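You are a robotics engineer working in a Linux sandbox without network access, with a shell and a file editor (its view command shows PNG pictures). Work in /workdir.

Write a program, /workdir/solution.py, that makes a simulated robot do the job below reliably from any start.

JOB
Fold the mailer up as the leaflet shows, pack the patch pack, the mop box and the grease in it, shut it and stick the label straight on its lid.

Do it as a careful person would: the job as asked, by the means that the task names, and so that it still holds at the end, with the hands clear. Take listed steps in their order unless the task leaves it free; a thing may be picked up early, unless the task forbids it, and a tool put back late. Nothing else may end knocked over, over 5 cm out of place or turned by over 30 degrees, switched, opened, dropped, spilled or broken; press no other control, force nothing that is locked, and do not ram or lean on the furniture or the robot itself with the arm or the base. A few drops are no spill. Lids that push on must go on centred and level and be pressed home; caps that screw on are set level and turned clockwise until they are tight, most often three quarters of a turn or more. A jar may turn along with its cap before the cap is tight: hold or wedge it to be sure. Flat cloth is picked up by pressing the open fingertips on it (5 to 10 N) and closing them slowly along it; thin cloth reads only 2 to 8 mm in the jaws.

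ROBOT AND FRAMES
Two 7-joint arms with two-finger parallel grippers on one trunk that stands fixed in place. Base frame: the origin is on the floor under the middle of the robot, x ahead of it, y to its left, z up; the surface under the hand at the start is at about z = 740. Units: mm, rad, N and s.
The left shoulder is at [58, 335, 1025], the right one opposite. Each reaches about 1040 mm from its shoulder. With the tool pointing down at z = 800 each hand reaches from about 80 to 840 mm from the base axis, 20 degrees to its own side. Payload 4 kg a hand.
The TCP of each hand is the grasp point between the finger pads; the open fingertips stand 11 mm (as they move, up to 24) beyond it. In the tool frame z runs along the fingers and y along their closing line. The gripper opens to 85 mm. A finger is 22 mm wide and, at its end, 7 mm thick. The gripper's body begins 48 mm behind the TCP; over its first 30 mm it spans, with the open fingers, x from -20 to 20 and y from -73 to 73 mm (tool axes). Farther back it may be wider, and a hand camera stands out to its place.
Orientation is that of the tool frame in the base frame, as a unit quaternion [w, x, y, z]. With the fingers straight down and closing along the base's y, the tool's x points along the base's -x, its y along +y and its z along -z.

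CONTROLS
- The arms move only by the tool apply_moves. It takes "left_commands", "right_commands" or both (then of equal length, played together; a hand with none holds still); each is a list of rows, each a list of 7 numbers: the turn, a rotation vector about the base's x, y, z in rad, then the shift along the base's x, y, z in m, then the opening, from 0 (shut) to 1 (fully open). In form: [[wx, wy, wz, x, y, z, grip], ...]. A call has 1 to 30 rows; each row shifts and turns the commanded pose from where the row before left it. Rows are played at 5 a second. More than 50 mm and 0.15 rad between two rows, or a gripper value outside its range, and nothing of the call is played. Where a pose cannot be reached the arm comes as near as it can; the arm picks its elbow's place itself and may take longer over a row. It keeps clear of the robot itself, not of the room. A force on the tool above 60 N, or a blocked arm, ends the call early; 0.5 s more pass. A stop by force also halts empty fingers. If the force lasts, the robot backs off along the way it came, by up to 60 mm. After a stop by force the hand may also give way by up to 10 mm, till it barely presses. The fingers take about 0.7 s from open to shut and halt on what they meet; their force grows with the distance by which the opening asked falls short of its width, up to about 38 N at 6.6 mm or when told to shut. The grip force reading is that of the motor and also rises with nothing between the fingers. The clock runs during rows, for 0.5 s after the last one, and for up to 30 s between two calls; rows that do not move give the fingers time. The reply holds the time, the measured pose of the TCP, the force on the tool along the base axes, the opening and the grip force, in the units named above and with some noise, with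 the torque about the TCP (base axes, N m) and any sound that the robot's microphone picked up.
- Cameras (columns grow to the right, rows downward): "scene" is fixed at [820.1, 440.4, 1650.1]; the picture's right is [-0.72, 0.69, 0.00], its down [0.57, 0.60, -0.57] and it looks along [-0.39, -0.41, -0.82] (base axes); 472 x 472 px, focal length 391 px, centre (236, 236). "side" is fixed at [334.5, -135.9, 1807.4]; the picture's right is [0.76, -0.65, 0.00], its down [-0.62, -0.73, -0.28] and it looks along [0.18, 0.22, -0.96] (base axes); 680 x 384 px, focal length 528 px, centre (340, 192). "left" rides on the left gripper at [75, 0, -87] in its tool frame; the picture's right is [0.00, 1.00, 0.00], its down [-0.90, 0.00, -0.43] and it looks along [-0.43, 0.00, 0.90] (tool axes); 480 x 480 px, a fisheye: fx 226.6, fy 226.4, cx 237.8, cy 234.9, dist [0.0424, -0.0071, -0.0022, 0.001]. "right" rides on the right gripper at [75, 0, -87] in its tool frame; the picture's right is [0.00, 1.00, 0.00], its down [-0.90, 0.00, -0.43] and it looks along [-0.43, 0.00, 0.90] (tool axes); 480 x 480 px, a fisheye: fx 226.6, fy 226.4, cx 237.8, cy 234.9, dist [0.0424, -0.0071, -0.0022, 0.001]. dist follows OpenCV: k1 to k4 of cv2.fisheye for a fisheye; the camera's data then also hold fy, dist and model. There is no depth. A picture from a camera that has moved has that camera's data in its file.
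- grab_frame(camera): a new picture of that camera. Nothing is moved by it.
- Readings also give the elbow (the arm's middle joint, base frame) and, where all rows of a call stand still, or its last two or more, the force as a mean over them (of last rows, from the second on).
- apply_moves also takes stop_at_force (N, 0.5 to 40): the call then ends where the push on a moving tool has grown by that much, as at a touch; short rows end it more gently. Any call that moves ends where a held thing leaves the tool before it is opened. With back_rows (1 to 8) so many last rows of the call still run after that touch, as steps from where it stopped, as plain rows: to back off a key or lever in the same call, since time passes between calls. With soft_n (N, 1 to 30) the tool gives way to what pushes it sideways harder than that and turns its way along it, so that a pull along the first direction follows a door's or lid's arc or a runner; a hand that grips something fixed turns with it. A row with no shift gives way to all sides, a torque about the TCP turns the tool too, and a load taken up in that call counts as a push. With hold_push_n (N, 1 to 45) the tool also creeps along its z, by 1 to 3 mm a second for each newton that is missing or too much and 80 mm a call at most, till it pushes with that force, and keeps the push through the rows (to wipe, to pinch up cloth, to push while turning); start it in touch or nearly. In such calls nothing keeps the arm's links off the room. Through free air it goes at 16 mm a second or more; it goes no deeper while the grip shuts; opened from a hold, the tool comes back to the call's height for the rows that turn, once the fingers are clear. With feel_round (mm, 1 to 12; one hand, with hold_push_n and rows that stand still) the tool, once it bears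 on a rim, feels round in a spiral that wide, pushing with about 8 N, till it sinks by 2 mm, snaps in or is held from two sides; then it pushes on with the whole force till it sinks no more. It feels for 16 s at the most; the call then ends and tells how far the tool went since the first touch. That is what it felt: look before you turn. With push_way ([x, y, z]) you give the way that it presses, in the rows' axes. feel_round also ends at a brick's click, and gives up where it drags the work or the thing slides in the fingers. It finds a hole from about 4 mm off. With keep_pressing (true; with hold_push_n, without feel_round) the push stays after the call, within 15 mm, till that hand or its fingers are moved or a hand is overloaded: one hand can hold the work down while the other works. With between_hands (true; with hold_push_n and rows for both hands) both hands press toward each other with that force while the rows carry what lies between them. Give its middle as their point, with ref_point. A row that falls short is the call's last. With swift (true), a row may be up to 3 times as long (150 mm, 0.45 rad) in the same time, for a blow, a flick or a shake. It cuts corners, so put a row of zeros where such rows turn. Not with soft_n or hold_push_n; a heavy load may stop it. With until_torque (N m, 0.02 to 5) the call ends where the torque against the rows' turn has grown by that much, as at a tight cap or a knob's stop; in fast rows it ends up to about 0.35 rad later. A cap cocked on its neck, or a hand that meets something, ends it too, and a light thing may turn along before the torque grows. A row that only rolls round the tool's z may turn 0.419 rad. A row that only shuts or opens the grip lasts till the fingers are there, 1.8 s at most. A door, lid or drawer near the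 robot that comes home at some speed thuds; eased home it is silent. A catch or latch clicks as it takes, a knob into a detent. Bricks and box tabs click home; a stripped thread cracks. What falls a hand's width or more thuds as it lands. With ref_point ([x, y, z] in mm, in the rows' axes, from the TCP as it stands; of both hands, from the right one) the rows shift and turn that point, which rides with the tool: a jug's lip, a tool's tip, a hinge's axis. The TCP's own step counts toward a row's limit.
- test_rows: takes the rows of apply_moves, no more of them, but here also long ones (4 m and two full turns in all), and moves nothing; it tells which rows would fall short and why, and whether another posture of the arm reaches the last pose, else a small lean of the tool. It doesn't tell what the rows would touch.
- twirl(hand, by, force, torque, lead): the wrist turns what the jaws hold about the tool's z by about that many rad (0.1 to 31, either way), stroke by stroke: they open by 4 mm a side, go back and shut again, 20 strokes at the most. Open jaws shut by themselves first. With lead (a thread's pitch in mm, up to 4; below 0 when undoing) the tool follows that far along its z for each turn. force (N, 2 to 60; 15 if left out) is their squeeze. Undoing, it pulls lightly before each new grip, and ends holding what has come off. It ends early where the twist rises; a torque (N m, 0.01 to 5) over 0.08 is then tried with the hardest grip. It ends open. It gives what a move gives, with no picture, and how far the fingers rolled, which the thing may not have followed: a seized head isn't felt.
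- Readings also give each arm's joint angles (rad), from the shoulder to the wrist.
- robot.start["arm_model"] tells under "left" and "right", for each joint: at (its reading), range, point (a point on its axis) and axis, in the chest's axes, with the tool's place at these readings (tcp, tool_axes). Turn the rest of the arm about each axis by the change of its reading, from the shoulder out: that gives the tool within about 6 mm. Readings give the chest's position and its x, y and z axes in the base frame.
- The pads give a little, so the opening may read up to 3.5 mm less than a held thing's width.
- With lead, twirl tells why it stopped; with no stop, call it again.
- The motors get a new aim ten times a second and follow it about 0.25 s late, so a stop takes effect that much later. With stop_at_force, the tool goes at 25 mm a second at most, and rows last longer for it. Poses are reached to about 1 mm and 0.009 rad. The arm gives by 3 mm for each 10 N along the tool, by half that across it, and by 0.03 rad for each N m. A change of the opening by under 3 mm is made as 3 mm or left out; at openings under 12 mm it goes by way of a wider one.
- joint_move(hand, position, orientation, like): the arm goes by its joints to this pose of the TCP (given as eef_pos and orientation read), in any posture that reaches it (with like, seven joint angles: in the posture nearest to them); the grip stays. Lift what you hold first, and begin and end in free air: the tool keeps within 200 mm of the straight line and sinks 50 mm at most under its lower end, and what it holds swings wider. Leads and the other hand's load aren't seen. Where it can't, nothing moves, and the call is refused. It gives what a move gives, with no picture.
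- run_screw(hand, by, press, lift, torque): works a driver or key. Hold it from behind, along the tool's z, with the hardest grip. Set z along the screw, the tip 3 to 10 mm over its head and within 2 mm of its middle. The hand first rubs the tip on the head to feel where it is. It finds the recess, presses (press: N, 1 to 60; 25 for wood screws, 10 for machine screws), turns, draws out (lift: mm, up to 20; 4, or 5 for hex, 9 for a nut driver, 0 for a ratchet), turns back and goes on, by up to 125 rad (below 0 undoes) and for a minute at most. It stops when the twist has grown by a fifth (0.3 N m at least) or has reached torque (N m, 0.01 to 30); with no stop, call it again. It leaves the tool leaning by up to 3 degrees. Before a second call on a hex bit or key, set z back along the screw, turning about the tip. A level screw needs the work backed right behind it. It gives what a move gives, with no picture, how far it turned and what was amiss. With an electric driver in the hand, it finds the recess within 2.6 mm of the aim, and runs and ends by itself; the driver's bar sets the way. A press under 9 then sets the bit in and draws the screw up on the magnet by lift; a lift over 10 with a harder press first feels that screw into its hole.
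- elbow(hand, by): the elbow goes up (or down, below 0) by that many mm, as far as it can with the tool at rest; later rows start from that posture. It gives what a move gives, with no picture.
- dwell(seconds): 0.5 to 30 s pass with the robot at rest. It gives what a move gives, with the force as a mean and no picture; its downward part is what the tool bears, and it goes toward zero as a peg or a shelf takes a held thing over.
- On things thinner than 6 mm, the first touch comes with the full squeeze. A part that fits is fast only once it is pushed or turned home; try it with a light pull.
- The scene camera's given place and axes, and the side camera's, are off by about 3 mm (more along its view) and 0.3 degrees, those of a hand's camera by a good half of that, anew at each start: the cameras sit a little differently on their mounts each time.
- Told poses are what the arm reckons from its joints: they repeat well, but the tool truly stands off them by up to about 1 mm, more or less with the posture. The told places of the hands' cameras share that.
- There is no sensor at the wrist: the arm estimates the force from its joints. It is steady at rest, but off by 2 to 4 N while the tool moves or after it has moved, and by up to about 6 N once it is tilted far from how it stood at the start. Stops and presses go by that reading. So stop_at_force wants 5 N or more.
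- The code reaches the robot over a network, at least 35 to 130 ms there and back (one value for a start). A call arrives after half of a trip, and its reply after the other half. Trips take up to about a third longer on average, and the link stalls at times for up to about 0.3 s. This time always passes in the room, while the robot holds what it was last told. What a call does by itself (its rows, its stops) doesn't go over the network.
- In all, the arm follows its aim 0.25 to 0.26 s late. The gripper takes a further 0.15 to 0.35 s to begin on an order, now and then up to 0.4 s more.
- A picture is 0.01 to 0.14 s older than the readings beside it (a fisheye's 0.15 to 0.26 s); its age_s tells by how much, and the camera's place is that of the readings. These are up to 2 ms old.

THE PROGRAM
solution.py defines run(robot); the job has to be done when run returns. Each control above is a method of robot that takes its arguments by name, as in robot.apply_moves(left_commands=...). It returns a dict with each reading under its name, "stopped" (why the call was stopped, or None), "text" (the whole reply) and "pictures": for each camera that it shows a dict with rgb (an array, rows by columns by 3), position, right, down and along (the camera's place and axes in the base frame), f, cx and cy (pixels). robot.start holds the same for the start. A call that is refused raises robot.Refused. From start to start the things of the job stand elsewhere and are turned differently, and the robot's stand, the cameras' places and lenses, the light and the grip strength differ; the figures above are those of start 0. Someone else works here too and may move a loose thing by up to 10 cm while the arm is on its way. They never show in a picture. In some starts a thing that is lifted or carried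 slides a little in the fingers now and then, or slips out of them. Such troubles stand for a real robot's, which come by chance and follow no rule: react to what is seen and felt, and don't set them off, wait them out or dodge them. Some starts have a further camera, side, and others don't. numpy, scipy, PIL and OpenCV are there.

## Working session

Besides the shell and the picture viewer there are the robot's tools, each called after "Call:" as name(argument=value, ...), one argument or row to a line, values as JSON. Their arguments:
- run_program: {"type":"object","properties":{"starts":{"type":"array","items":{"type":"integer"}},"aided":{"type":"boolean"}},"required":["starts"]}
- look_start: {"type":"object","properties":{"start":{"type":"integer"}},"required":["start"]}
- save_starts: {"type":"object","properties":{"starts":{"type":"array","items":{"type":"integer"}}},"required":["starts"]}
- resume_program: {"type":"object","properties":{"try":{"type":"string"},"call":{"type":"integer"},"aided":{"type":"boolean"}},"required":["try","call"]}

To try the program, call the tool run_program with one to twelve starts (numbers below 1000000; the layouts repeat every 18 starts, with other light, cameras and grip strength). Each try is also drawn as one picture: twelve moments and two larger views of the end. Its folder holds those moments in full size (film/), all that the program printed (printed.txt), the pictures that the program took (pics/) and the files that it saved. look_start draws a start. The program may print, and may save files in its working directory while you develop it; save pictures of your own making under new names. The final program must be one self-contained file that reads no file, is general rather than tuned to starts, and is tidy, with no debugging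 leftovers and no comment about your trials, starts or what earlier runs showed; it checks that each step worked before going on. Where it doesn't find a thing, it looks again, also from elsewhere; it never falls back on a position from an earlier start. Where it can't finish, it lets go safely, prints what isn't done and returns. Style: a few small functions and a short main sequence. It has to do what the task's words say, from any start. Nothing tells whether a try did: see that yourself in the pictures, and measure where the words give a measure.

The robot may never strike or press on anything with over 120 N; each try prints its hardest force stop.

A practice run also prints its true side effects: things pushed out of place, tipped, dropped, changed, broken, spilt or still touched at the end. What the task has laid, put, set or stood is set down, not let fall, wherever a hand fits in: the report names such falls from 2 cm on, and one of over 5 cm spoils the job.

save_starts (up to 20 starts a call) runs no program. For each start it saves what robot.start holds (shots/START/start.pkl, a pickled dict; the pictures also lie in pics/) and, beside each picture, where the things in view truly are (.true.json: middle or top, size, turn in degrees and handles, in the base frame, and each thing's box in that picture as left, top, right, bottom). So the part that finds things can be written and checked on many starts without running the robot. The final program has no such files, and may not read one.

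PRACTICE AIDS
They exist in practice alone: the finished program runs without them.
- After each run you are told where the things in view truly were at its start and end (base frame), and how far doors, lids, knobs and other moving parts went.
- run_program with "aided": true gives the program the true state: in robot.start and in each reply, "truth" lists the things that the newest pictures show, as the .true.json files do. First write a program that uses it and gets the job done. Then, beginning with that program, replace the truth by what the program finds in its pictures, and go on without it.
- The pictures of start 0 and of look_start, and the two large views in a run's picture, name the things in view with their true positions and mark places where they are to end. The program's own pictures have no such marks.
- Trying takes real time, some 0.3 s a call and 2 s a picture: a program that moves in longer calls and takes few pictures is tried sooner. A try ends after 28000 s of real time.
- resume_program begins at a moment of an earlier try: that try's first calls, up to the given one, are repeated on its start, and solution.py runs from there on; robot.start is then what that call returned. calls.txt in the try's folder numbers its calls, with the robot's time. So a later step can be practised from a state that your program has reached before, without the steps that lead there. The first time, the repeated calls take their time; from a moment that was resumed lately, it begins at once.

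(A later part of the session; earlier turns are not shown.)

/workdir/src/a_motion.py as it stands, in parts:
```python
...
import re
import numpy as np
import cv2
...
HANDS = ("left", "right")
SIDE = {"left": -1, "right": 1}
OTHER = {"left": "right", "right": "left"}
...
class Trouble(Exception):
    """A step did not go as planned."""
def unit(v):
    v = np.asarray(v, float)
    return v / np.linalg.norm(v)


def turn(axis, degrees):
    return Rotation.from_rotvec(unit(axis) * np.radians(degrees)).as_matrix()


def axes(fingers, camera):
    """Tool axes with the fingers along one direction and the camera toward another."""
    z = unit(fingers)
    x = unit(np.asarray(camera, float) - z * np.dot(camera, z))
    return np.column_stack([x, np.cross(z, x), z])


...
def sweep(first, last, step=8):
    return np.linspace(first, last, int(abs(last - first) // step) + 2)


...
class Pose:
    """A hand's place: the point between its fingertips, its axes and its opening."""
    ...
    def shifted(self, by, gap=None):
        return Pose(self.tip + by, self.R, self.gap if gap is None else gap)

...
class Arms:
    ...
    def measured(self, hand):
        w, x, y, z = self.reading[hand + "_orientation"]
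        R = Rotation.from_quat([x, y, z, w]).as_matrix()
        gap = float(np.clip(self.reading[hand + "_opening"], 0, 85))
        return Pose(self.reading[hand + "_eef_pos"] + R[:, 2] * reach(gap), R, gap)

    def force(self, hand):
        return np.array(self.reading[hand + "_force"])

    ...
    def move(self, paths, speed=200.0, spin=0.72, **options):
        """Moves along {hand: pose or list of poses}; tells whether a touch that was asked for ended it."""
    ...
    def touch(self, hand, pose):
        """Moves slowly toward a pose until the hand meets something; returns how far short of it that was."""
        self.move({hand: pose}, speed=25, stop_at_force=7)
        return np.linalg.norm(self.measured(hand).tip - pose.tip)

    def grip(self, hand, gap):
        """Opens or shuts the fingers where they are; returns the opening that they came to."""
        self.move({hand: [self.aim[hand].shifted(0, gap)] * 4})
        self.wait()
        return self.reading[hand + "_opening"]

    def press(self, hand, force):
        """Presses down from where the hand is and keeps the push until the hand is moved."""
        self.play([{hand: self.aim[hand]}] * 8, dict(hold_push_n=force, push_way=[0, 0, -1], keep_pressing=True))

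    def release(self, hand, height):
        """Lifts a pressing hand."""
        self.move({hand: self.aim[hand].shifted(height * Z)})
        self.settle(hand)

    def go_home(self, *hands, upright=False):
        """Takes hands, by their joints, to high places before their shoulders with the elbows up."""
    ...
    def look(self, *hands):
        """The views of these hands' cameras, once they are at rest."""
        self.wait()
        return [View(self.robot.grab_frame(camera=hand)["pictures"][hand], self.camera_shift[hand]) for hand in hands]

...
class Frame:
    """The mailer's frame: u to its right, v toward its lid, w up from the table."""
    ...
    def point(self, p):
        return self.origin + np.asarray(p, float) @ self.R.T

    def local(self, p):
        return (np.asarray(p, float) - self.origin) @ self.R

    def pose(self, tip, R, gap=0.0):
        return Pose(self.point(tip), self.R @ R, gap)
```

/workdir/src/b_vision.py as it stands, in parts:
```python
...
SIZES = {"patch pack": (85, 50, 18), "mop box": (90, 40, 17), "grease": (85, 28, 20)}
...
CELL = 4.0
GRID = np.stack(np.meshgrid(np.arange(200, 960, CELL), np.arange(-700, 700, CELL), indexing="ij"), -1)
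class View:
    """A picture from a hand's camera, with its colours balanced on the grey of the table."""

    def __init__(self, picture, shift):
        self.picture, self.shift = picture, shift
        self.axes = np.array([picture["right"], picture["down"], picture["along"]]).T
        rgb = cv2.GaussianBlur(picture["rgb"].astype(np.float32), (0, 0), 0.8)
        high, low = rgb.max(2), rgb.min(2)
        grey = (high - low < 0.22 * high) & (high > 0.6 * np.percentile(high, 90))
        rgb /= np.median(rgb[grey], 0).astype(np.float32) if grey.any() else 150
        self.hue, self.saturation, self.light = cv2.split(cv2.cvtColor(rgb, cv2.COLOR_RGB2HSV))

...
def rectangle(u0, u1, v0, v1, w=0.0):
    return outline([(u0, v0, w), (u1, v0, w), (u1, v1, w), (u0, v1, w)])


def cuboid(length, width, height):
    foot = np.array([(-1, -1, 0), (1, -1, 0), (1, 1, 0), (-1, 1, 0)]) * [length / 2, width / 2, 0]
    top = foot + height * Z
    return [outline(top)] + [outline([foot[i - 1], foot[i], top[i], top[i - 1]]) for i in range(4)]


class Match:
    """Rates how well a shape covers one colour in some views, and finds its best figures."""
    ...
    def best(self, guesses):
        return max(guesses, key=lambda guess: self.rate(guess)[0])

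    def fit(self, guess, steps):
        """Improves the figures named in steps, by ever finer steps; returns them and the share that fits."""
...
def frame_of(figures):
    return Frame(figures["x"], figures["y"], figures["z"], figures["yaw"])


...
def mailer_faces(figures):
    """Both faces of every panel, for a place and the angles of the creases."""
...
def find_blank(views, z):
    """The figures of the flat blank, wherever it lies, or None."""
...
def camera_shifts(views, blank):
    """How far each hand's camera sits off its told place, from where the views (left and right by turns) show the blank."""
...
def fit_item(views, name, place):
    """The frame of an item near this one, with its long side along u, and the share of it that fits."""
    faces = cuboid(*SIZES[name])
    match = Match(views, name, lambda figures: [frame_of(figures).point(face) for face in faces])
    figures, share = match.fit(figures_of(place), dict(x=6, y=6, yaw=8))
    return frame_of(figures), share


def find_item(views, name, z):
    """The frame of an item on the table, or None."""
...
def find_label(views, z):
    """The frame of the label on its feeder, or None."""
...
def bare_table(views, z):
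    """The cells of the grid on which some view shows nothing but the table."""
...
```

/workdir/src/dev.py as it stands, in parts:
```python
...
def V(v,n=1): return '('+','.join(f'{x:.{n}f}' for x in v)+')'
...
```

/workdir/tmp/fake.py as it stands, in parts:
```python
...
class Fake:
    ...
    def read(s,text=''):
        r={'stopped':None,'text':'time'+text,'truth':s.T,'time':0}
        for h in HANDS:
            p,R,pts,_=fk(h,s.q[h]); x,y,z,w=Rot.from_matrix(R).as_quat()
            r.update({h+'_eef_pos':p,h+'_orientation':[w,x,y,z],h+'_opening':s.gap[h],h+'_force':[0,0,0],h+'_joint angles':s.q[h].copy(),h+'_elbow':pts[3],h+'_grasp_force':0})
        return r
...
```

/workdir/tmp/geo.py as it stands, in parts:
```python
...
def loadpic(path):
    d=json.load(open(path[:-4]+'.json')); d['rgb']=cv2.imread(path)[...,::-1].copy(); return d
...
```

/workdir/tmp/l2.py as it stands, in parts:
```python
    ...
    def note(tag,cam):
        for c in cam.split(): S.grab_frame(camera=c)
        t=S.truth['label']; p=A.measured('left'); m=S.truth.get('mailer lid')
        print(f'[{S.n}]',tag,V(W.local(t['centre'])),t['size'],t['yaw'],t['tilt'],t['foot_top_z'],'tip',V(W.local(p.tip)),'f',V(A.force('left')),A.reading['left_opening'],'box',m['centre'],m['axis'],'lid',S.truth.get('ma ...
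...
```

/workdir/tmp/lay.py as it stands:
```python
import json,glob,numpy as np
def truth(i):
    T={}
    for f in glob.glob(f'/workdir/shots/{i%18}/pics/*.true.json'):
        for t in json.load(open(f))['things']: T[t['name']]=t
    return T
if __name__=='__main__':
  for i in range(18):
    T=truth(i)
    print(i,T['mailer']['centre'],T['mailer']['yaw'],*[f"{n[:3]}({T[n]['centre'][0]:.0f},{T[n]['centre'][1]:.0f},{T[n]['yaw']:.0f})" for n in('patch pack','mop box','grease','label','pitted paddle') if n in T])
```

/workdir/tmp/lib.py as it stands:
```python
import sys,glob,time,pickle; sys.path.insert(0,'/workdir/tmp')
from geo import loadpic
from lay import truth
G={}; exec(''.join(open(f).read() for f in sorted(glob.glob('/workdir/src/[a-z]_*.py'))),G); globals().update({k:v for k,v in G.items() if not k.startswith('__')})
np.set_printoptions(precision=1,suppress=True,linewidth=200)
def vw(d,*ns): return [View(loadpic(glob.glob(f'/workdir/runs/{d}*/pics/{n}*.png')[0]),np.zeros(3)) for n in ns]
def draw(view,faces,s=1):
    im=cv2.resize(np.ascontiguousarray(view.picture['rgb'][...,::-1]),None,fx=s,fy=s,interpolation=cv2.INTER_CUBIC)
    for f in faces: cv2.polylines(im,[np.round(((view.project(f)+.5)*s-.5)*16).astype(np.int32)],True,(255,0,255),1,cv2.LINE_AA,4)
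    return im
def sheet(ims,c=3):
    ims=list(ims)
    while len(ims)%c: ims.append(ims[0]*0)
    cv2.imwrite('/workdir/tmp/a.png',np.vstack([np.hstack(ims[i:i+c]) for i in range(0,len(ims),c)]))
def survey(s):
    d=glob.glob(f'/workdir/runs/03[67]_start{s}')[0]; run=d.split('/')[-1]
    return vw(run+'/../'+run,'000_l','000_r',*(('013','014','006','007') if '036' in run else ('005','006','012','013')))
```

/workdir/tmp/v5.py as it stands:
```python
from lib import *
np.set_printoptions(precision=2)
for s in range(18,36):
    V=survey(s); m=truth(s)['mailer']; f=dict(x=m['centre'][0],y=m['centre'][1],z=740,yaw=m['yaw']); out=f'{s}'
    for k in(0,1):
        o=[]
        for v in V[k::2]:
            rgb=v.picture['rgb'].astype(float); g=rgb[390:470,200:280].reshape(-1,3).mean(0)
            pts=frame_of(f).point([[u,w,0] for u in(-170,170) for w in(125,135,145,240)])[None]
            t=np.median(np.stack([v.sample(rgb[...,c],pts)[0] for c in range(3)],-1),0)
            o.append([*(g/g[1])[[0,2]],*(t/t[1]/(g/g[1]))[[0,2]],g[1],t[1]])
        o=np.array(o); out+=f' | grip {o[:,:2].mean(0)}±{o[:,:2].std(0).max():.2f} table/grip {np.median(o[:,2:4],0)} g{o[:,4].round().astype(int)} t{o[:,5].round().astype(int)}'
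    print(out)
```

```bash
cd /workdir/tmp && python3 - <<'E'
s=open('lib.py').read(); s=s[:s.index('def survey')]+'''def hand_pics(d): return [f for f in sorted(glob.glob(d+'/pics/*.png')) if f[-9:] in('_left.png','right.png')]
def survey(s):
    d=glob.glob(f'/workdir/runs/03[67]_start{s}')[0]; V=[View(loadpic(f),np.zeros(3)) for f in hand_pics(d)]
    return V[:2]+V[4:]+V[2:4] if '036' in d else V
'''
open('lib.py','w').write(s)
E
python3 v5.py | tail -12
```

```text
24 | grip [1.02 0.97]±0.01 table/grip [0.97 1.04] g[18 16 33] t[140 142 154] | grip [1. 1.]±0.02 table/grip [0.98 1.02] g[18 31 25] t[151 130 156]
25 | grip [1.04 1.02]±0.03 table/grip [0.96 1.  ] g[12 13 25] t[137 146 140] | grip [0.93 1.09]±0.04 table/grip [1. 1.] g[16 36 22] t[169 164 172]
26 | grip [1.01 0.95]±0.01 table/grip [0.97 1.04] g[19 17 33] t[154 153 162] | grip [1.04 0.97]±0.03 table/grip [0.96 1.  ] g[17 28 19] t[152 137 146]
27 | grip [0.98 1.03]±0.02 table/grip [0.98 1.01] g[20 17 25] t[150 163 137] | grip [1.03 1.01]±0.02 table/grip [0.98 1.02] g[20 36 26] t[168 179 175]
28 | grip [1.07 0.95]±0.02 table/grip [0.98 1.03] g[19 17 30] t[126 120 131] | grip [0.99 0.98]±0.02 table/grip [1.   1.03] g[16 34 27] t[145 158 176]
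29 | grip [0.82 1.14]±0.03 table/grip [1.06 0.96] g[23 18 29] t[196 188 171] | grip [1.   1.02]±0.02 table/grip [0.98 1.01] g[18 42 22] t[181 176 171]
30 | grip [0.9  1.07]±0.02 table/grip [1.02 0.99] g[17 16 30] t[135  88  79] | grip [0.96 1.06]±0.02 table/grip [1.   1.01] g[19 37 25] t[134 149 141]
31 | grip [1.06 1.03]±0.02 table/grip [0.97 1.01] g[15 17 26] t[149 166 138] | grip [1.04 1.03]±0.03 table/grip [0.97 1.02] g[21 42 32] t[182 206 189]
32 | grip [1.14 0.94]±0.02 table/grip [0.95 1.08] g[19 20 27] t[134 139 134] | grip [1.02 0.99]±0.02 table/grip [0.98 1.01] g[20 39 27] t[152 148 146]
33 | grip [0.95 1.03]±0.02 table/grip [1.01 1.  ] g[20 15 32] t[162 161 163] | grip [1.06 0.98]±0.02 table/grip [0.97 1.01] g[20 39 22] t[173 174 158]
34 | grip [0.96 1.  ]±0.01 table/grip [1.   1.02] g[17 14 33] t[153 133 154] | grip [0.99 0.99]±0.02 table/grip [0.98 1.01] g[16 42 24] t[159 174 153]
35 | grip [1.06 0.97]±0.01 table/grip [0.96 1.03] g[15 15 27] t[155 162 153] | grip [1.01 0.99]±0.02 table/grip [0.98 1.01] g[18 33 22] t[161 156 156]
```

```bash
cd /workdir && python3 - <<'E'
p='src/b_vision.py'; s=open(p).read()
s=s.replace('''        high, low = rgb.max(2), rgb.min(2)
        grey = (high - low < 0.22 * high) & (high > 0.6 * np.percentile(high, 90))
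''','''        palm = rgb[390:470, 200:280].mean((0, 1)) + 1
        rgb /= (palm / palm[1]) ** 0.75
        high, low = rgb.max(2), rgb.min(2)
        grey = (high - low < 0.13 * high) & (high > 0.6 * np.percentile(high, 90))
''',1)
s=s.replace("with its colours balanced on the grey of the table.","with its colours balanced on the black gripper and the grey table.")
open(p,'w').write(s)
E
cd tmp; cat > v6.py <<'E'
from lib import *
from multiprocessing import Pool
def one(s):
    V=survey(s); T=truth(s); m=T['mailer']; t0=time.time()
    f=find_blank(V,740)
    if not f: return f'{s} no blank'
    sh=camera_shifts(V,f)
    for i,v in enumerate(V): v.shift=sh[i%2]
    f=find_blank(V,740); e=lambda p,t,k=360:f"({p.origin[0]-t['centre'][0]:.1f},{p.origin[1]-t['centre'][1]:.1f},{(p.yaw-t['yaw']+k/2)%k-k/2:.1f})" if p else 'NONE'
    out=f"{s} {e(frame_of(f),m)} {sh.ravel()} "+' '.join(e(find_item(V[4:],n,740),T[n],180) for n in SIZES)+' L'+e(find_label(V[4:],740),T['label'])
    pickle.dump(sh,open(f'shift{s}.pkl','wb'))
    return out+f' {time.time()-t0:.0f}s'
print('\n'.join(Pool(6).map(one,range(18,36))))
E
nproc; python3 v6.py
```

```text
2
18 (-1.1,0.1,0.0) [ 0.4  2.8 -3.9 -1.3 -0.5  3.7] (-0.9,1.6,-0.3) (0.0,1.9,-1.3) (-0.1,0.2,0.5) L(-1.1,0.5,0.0) 5s
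19 (-0.6,0.5,0.0) [ 4.7  2.  -0.7  0.9  0.3 -0.7] (1.2,0.2,-0.2) (0.6,-0.4,-0.8) (-1.0,-0.5,0.9) L(0.8,-0.2,0.1) 5s
20 (-1.1,0.5,-0.4) [ 1.  -0.4  3.5  0.1 -2.4  0.1] (-2.0,-1.5,-0.9) (-2.8,-0.5,0.8) (0.4,1.9,0.1) L(0.1,0.9,0.5) 5s
21 (-0.4,-1.4,-0.4) [1.4 0.3 1.5 3.3 0.6 2.2] (-1.7,1.3,1.2) (-0.9,-0.6,0.2) (-0.9,-1.7,-0.7) L(-0.5,-0.8,0.8) 5s
22 (-0.2,-0.1,-0.2) [ 0.8  1.4  2.8  1.3 -0.6  3.8] (-0.7,-1.1,0.1) (-2.1,-1.0,-0.8) (0.7,0.4,-0.5) L(0.9,3.4,-0.7) 6s
23 (-2.2,1.0,-0.6) [ 2.2  3.4  5.1  1.3  2.8 -1.5] (0.8,-0.1,-0.3) (0.2,-2.0,-0.9) (-2.2,-1.0,0.3) L(-1.4,0.9,0.1) 3s
24 (-1.1,0.3,-0.5) [-1.6  0.8  2.6  1.9  0.3 -0.6] (-1.7,1.9,-1.5) (-0.8,0.8,-1.3) (-0.6,-0.4,-0.2) L(0.1,1.0,-1.2) 6s
25 (-1.6,-0.4,0.5) [ 1.5  1.  -0.7 -0.6  1.2  3.2] (2.0,1.5,-0.4) (-0.7,2.8,-0.1) (0.0,0.5,-0.2) L(0.5,2.1,-0.8) 5s
26 (-0.7,0.2,-0.4) [ 1.  -1.4 -0.1  1.8 -0.7  0.3] (0.4,-0.4,0.9) (-0.3,-0.6,-0.1) (-1.1,0.7,-0.3) L(0.0,1.9,-0.2) 5s
27 (0.4,-0.4,0.5) [ 2.8  1.4  0.  -0.8  1.9  4.6] (0.2,-0.6,-0.2) (0.2,-1.2,1.4) (-0.2,-0.6,1.7) L(1.1,0.0,0.1) 6s
28 (0.8,0.1,-0.2) [-1.6  0.2 -1.3  0.6 -0.7 -0.9] (1.5,0.7,-0.3) (1.2,0.8,-0.7) (0.6,-1.6,-1.5) L(3.0,-0.4,-1.1) 3s
29 (-2.4,0.2,-0.2) [ 1.7 -1.2  5.3  2.2  0.9  3. ] (-0.6,-3.1,-0.1) (0.7,-2.2,-0.1) (-1.4,-0.3,0.5) L(0.1,2.0,0.0) 6s
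30 (0.2,-1.0,-0.4) [ 1.5  3.4 -1.5  1.8 -0.4  1.1] (0.0,2.0,-0.5) (1.5,0.7,-0.7) (-0.7,-1.7,-0.3) L(-0.5,-2.1,-0.9) 6s
31 (-0.1,-0.0,-0.2) [ 2.2 -0.7 -0.7  1.5 -0.6  1.3] (-2.1,3.1,3.8) (-0.5,1.2,0.5) (1.3,1.1,0.7) L(1.4,2.0,-0.2) 5s
32 (0.2,1.0,-0.6) [ 0.4  0.   0.4  2.2 -2.2 -1. ] (1.7,-0.1,0.4) (2.3,0.4,0.7) (0.0,-0.4,-0.7) L(2.0,0.4,0.9) 3s
33 (0.0,-1.7,-0.5) [ 4.9 -0.8  2.2  1.1 -1.7  3. ] (0.9,-2.2,0.8) (0.6,-2.6,0.4) (-1.1,-0.8,-0.7) L(-2.2,0.9,0.1) 4s
34 (-1.2,-0.5,-0.4) [ 1.3  0.5  1.5 -0.3  0.2  1.4] (-2.2,-0.3,-0.4) (-1.7,-1.5,-1.3) (0.5,1.5,1.0) L(-0.5,3.5,1.1) 3s
35 (-1.4,-0.3,0.2) [2.2 1.  2.7 0.2 1.1 1.7] (-0.8,-1.3,0.7) (-1.1,-1.0,-0.6) (-0.5,-1.0,0.2) L(1.1,1.1,0.1) 3s
```

```bash
cd /workdir && cat > src/c_bench.py <<'E'


# ---------------------------------------------------------------- the bench

TABLE = 740.0
MIDDLE = 65.0
DOWN = axes(-Z, X)


def paint(polygons, margin):
    """The cells of the grid under these polygons or within a margin of them."""
    mask = np.zeros(GRID.shape[:2], np.uint8)
    for polygon in polygons:
        cv2.fillPoly(mask, [np.round((polygon[:, 1::-1] - GRID[0, 0, ::-1]) / CELL).astype(np.int32)], 1)
    return cv2.distanceTransform(1 - mask, cv2.DIST_L2, 5) <= margin / CELL


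def fits(mask, length, width):
    """The cells round which a rectangle, this long in x and this wide in y, lies within the mask."""
    kernel = np.ones([2 * round(size / CELL / 2) + 1 for size in (length, width)], np.uint8)
    return cv2.erode(mask.astype(np.uint8), kernel, borderValue=0) > 0


def footprint(name, place):
    return place.point(cuboid(*SIZES[name])[0])


class Bench:
    """What is known of the table and of the things on it."""

    def __init__(self, arms):
        self.arms = arms
        views = [View(arms.robot.start["pictures"][hand], arms.camera_shift[hand]) for hand in HANDS]
        for upright in (False, True):
            arms.go_home(*HANDS, upright=upright)
            views += arms.look(*HANDS)
        self.z = self.feel_table(frame_of(self.seek("blank", find_blank, TABLE, views)))
        for hand, shift in zip(HANDS, camera_shifts(views, self.seek("blank", find_blank, self.z, views))):
            arms.camera_shift[hand][:] = shift
        self.mailer = self.seek("blank", find_blank, self.z, views)
        self.label = self.seek("label", find_label, self.z, views[-2:])
        self.items = {name: self.seek(name, partial(find_item, name=name), self.z, views[-2:]) for name in SIZES}
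        self.map_table(bare_table(views, self.z))

    @property
    def box(self):
        return frame_of(self.mailer)

    def seek(self, what, find, z, views=None):
        """Finds a thing in these views, or else by looking down from one place after another."""
        found = views and find(views, z=z)
        for x, y in ((500, 230), (600, 330), (400, 330), (580, 150), (None, None)):
            if found:
                return found
            if x is None:
                raise Trouble(f"the {what} is not to be seen")
            self.arms.go_home(*HANDS, upright=True)
            self.arms.move({hand: Pose([x, -SIDE[hand] * y, 1040], DOWN, self.arms.aim[hand].gap) for hand in HANDS})
            found = find(self.arms.look(*HANDS), z=z)

    def feel_table(self, blank):
        """The height of the table, from a light touch on the blank."""
        arms, hand = self.arms, "left" if blank.origin[1] > 0 else "right"
        arms.move({hand: [Pose(blank.point([0, 20, height]), DOWN) for height in (120, 14)]})
        arms.press(hand, 8)
        if arms.force(hand)[2] < 4:
            arms.press(hand, 8)
        z = arms.measured(hand).tip[2] - 2.8
        arms.release(hand, 120)
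        return z

    def map_table(self, bare):
        """Marks the room that the table offers, and chooses the place where the blank is to be folded."""
        x, y = GRID[:, 0, 0], GRID[0, :, 1]
        loose = mailer_faces(self.mailer) + [footprint(*item) for item in self.items.items()]
        room = ndimage.binary_opening(ndimage.binary_closing(bare | paint(loose, 16), iterations=2), iterations=5)
        labels = ndimage.label(room)[0]
        front = np.median(x[bare.argmax(0)][bare.any(0)])
        self.room = (labels == np.bincount(labels[room]).argmax()) & (GRID[..., 0] > front)
        back = x[(x > 560) & ~fits(self.room, 0, 170)[:, np.abs(y - MIDDLE).argmin()]].min(initial=x[-1])
        self.goal = Frame(np.clip(470, front + 70, back - 300), MIDDLE, self.z, -90)

    def off_feeder(self, points):
        """How far the nearest of these points is from the feeder and its label, seen from above."""
        beyond = np.abs(self.label.local(points)[..., :2] - [0, 41]) - [60, 71]
        return np.linalg.norm(np.maximum(beyond, 0), axis=-1).min()

    def locate(self, **angles):
        """Looks at the mailer from both sides, expecting these creases to have turned to these angles."""
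        steps = dict(x=4, y=4, yaw=3, **{name: 12 for name in {*angles, *LOOSE} if self.mailer.get(name) or name in angles})
        for upright in (False, True):
            self.arms.go_home(*HANDS, upright=upright)
            match = Match(self.arms.look(*HANDS), "card", mailer_faces)
            for spread in ([0], range(-100, 101, 25)):
                guesses = [{**self.mailer, **change, "x": self.mailer["x"] + dx, "y": self.mailer["y"] + dy}
                           for change in (angles, dict.fromkeys(angles, 0) | self.mailer) for dx in spread for dy in spread]
                figures, share = match.fit(match.best(guesses), steps)
                note('locate', figures=figures, share=share)  #D
                if share > 0.85:
                    self.mailer = figures
                    return
        raise Trouble("the mailer is not to be seen")


LOOSE = ("floor", "front", "back", "lid")


# ---------------------------------------------------------------- moving the items

def item_grip(place, gap, height=0.0):
    """The pose of a hand round an item that lies in this frame; the camera is toward +u."""
    return place.pose([10, 0, 4 + height], DOWN, gap)


def knuckle_room(bench, name, place):
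    """How far the knuckles of a hand round this item would be from the feeder."""
    span = SIZES[name][1] / 2 + 66
    return bench.off_feeder(place.point(np.linspace([10, -span, 0], [10, span, 0], 15))) - 20


def push_clear(bench, hand, name, place):
    """Pushes an item along its length until a hand can take it without touching the feeder."""
    arms, (length, width, _) = bench.arms, SIZES[name]
    for distance, way in itertools.product(range(20, 220, 10), (1, -1)):
        end = Frame(*place.point([way * distance, 0, 0]), place.yaw)
        start, stop = (frame.point([-way * (length / 2 + 11 + play), 0, 4]) for frame, play in ((place, 9), (end, 0)))
        track = [footprint(name, Frame(*point, place.yaw)) for point in np.linspace(place.origin, end.origin, 5)]
        if (knuckle_room(bench, name, end) > 12 and bench.off_feeder(np.linspace(start, stop)) > 25
                and bench.room[paint(track[-1:], 5)].all()):
            R = place.R @ DOWN
            arms.move({hand: [Pose(start + 110 * Z, R), Pose(start + 25 * Z, R)]})
            arms.touch(hand, Pose(start, R))
            arms.move({hand: Pose(stop, R)}, speed=60)
            arms.move({hand: [Pose(stop + lift * Z + 6 * unit(start - stop), R) for lift in (0, 110)]})
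            bench.items[name] = end
            return
    raise Trouble(f"there is no room for a hand at the {name}")


def come_over(bench, name):
    """Brings a hand close over an item, looking twice on the way; returns the hand and the item's frame."""
    arms, gap = bench.arms, SIZES[name][1] + 24
    for _ in range(6):
        place = bench.items[name]
        hand = "left" if place.origin[1] > 30 else "right"
        place = Frame(*place.origin, SIDE[hand] * ((SIDE[hand] * place.yaw + 25) % 180 - 25))
        arms.go_home(OTHER[hand])
        arms.go_home(hand, upright=True)
        arms.move({hand: Pose([500, place.origin[1], 1000], place.R @ DOWN, gap)})
        for height in (110, 26):
            arms.move({hand: item_grip(place, gap, height)})
            seen, share = fit_item(arms.look(hand), name, place)
            note(f'over {height}', item=(name, seen), share=share)  #D
            if share < 0.5 or np.linalg.norm(seen.origin - place.origin) > 12:
                arms.move({hand: [item_grip(place, gap, 110), Pose([500, place.origin[1], 1000], place.R @ DOWN, gap)]})
                bench.items[name] = bench.seek(name, partial(find_item, name=name), bench.z)
                break
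            place = seen
            if knuckle_room(bench, name, place) < 0:
                push_clear(bench, hand, name, place)
                break
        else:
            return hand, place
    raise Trouble(f"the {name} does not stay where it is")


def pick(bench, name):
    """Takes hold of an item; returns the hand and the item's frame."""
    arms, width = bench.arms, SIZES[name][1]
    hand, place = come_over(bench, name)
    bench.items[name] = place
    arms.move({hand: item_grip(place, width + 24, 20)})
    if arms.touch(hand, item_grip(place, width + 24)) > 5:
        raise Trouble(f"the fingers do not pass the {name}")
    arms.grip(hand, width + 3)
    if not 14 < arms.grip(hand, 0) < width + 5:
        raise Trouble(f"the {name} is not between the fingers")
    arms.laden = hand
    return hand, place


def carry_item(bench, hand, stops):
    """Carries the held item through stops of (x, y, height, yaw)."""
    bench.arms.move({hand: [item_grip(Frame(x, y, bench.z, yaw), 0, height) for x, y, height, yaw in stops]})


def set_down(arms, hand, place):
    """Lowers the held item into this frame and lets go of it."""
    if arms.touch(hand, item_grip(place, 0, -0.5)) > 10:
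        raise Trouble("something is in the way of the held thing")
    arms.laden = None
    arms.grip(hand, arms.measured(hand).gap + 7)


def lane(y):
    """The nearest y at which a carried item is clear of the things beside the mailer."""
    return np.clip(y, MIDDLE - 175, MIDDLE + 175)


def needed_room(bench):
    """The cells that the mailer and the hands will sweep."""
    shift = bench.goal.point(PIVOT) - bench.box.point(PIVOT)
    shape = mailer_faces(bench.mailer)[::2] + [bench.box.point(rectangle(-175, 175, -87, 87))]
    swept = paint([face + share * shift for face in shape for share in np.linspace(0, 1, 8)], 10)
    return swept | (np.abs(GRID[..., 1] - MIDDLE + 7) < 243)


def parking_place(bench, name, needed):
    """The nearest place beside the mailer's room where an item can lie along x and be taken up again."""
    (length, width, _), here = SIZES[name], bench.items[name].origin
    others = paint([footprint(*item) for item in bench.items.items() if item[0] != name], 0)
    shoulder = [60, 330 if here[1] > 30 else -330]
    free = (fits(~needed, length + 16, width + 16) & fits(~others, length + 40, width + 70) & fits(bench.room, 70, width + 110)
            & (np.abs(np.linalg.norm(GRID - shoulder, axis=-1) - 480) < 215) & (GRID[..., 1] * shoulder[1] > 0))
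    passable = fits(bench.room, length + 20, width + 20)
    for i, j in sorted(np.argwhere(free), key=lambda cell: np.linalg.norm(GRID[tuple(cell)] - here[:2])):
        y = GRID[i, j, 1]
        if passable[i, (GRID[i, :, 1] - y) * (GRID[i, :, 1] - lane(y)) <= 0].all():
            return GRID[i, j]
    raise Trouble(f"there is no free place for the {name}")


def park(bench, name, needed):
    """Moves an item out of the mailer's way."""
    hand, place = pick(bench, name)
    (x0, y0, _), (x, y) = place.origin, parking_place(bench, name, needed)
    yaw = 180 * round(place.yaw / 180)
    bench.items[name] = spot = Frame(x, y, bench.z, yaw)
    carry_item(bench, hand, [(x0, y0, 27, place.yaw), (x0, lane(y0), 27, place.yaw), (x, lane(y0), 27, yaw), (x, y, 27, yaw)])
    set_down(bench.arms, hand, spot)
    bench.arms.move({hand: bench.arms.aim[hand].shifted(110 * Z)})


# ---------------------------------------------------------------- moving the blank

PIVOT = np.array([0, 45, 0])


def in_notch(box, corner, play, height=0):
    """The pose of a shut hand in the notch between an ear and a side flap."""
    extent = np.abs(box.R.T @ DOWN)[:2, :2] @ [11, 7.3]
    return Pose(box.point([*(corner * ([147.5, 58.5] + extent + play)), height]), DOWN)


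def slide_blank(bench):
    """Slides the blank to its place with a hand in each of two opposite notches, and turns it by up to a quarter."""
    arms, box = bench.arms, bench.box
    off = (box.yaw - bench.goal.yaw + 180) % 360 - 180
    yaws = sweep(box.yaw, box.yaw - off + (90 * np.sign(off) if abs(off) > 95 else 0), 5)
    frames = [box] + [Frame(*(bench.goal.point(PIVOT) - turn(Z, yaw) @ PIVOT), yaw) for yaw in yaws]

    def room(corner):
        left, right = (np.array([in_notch(frame, SIDE[hand] * corner, 0).tip for frame in frames]) for hand in HANDS)
        farthest = np.linalg.norm(np.vstack([left - [60, 330, 0], right - [60, -330, 0]])[:, :2], axis=1).max()
        return min((left - right)[:, 1].min(), 2 * bench.off_feeder(np.vstack([left, right])), 830 - farthest)

    corner = max(np.array([(1, 1), (1, -1), (-1, 1), (-1, -1)]), key=room)

    def both(*stops):
        return {hand: [in_notch(frame, SIDE[hand] * corner, play, height) for frame, play, height in stops] for hand in HANDS}

    arms.go_home(*HANDS, upright=True)
    arms.move(both((box, 8, 130), (box, 8, 25)))
    arms.move(both((box, 8, 0), (box, 0.5, 0)), speed=40)
    arms.move(both(*[(frame, 0.5, 0) for frame in frames]), speed=90)
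    arms.move(both((frames[-1], 8, 0), (frames[-1], 8, 130)))
E
sed -i 's/^import numpy as np$/from contextlib import contextmanager\nfrom functools import partial\n\nimport cv2\nimport numpy as np/; /^import cv2$/{x;s/^/x/;/^x$/{x;d};x}' src/a_motion.py; head -14 src/a_motion.py
```

```text
import itertools
import re
from contextlib import contextmanager
from functools import partial

import cv2
import numpy as np
from scipy.spatial.transform import Rotation

HANDS = ("left", "right")
SIDE = {"left": -1, "right": 1}
OTHER = {"left": "right", "right": "left"}
X, Y, Z = np.eye(3)
```

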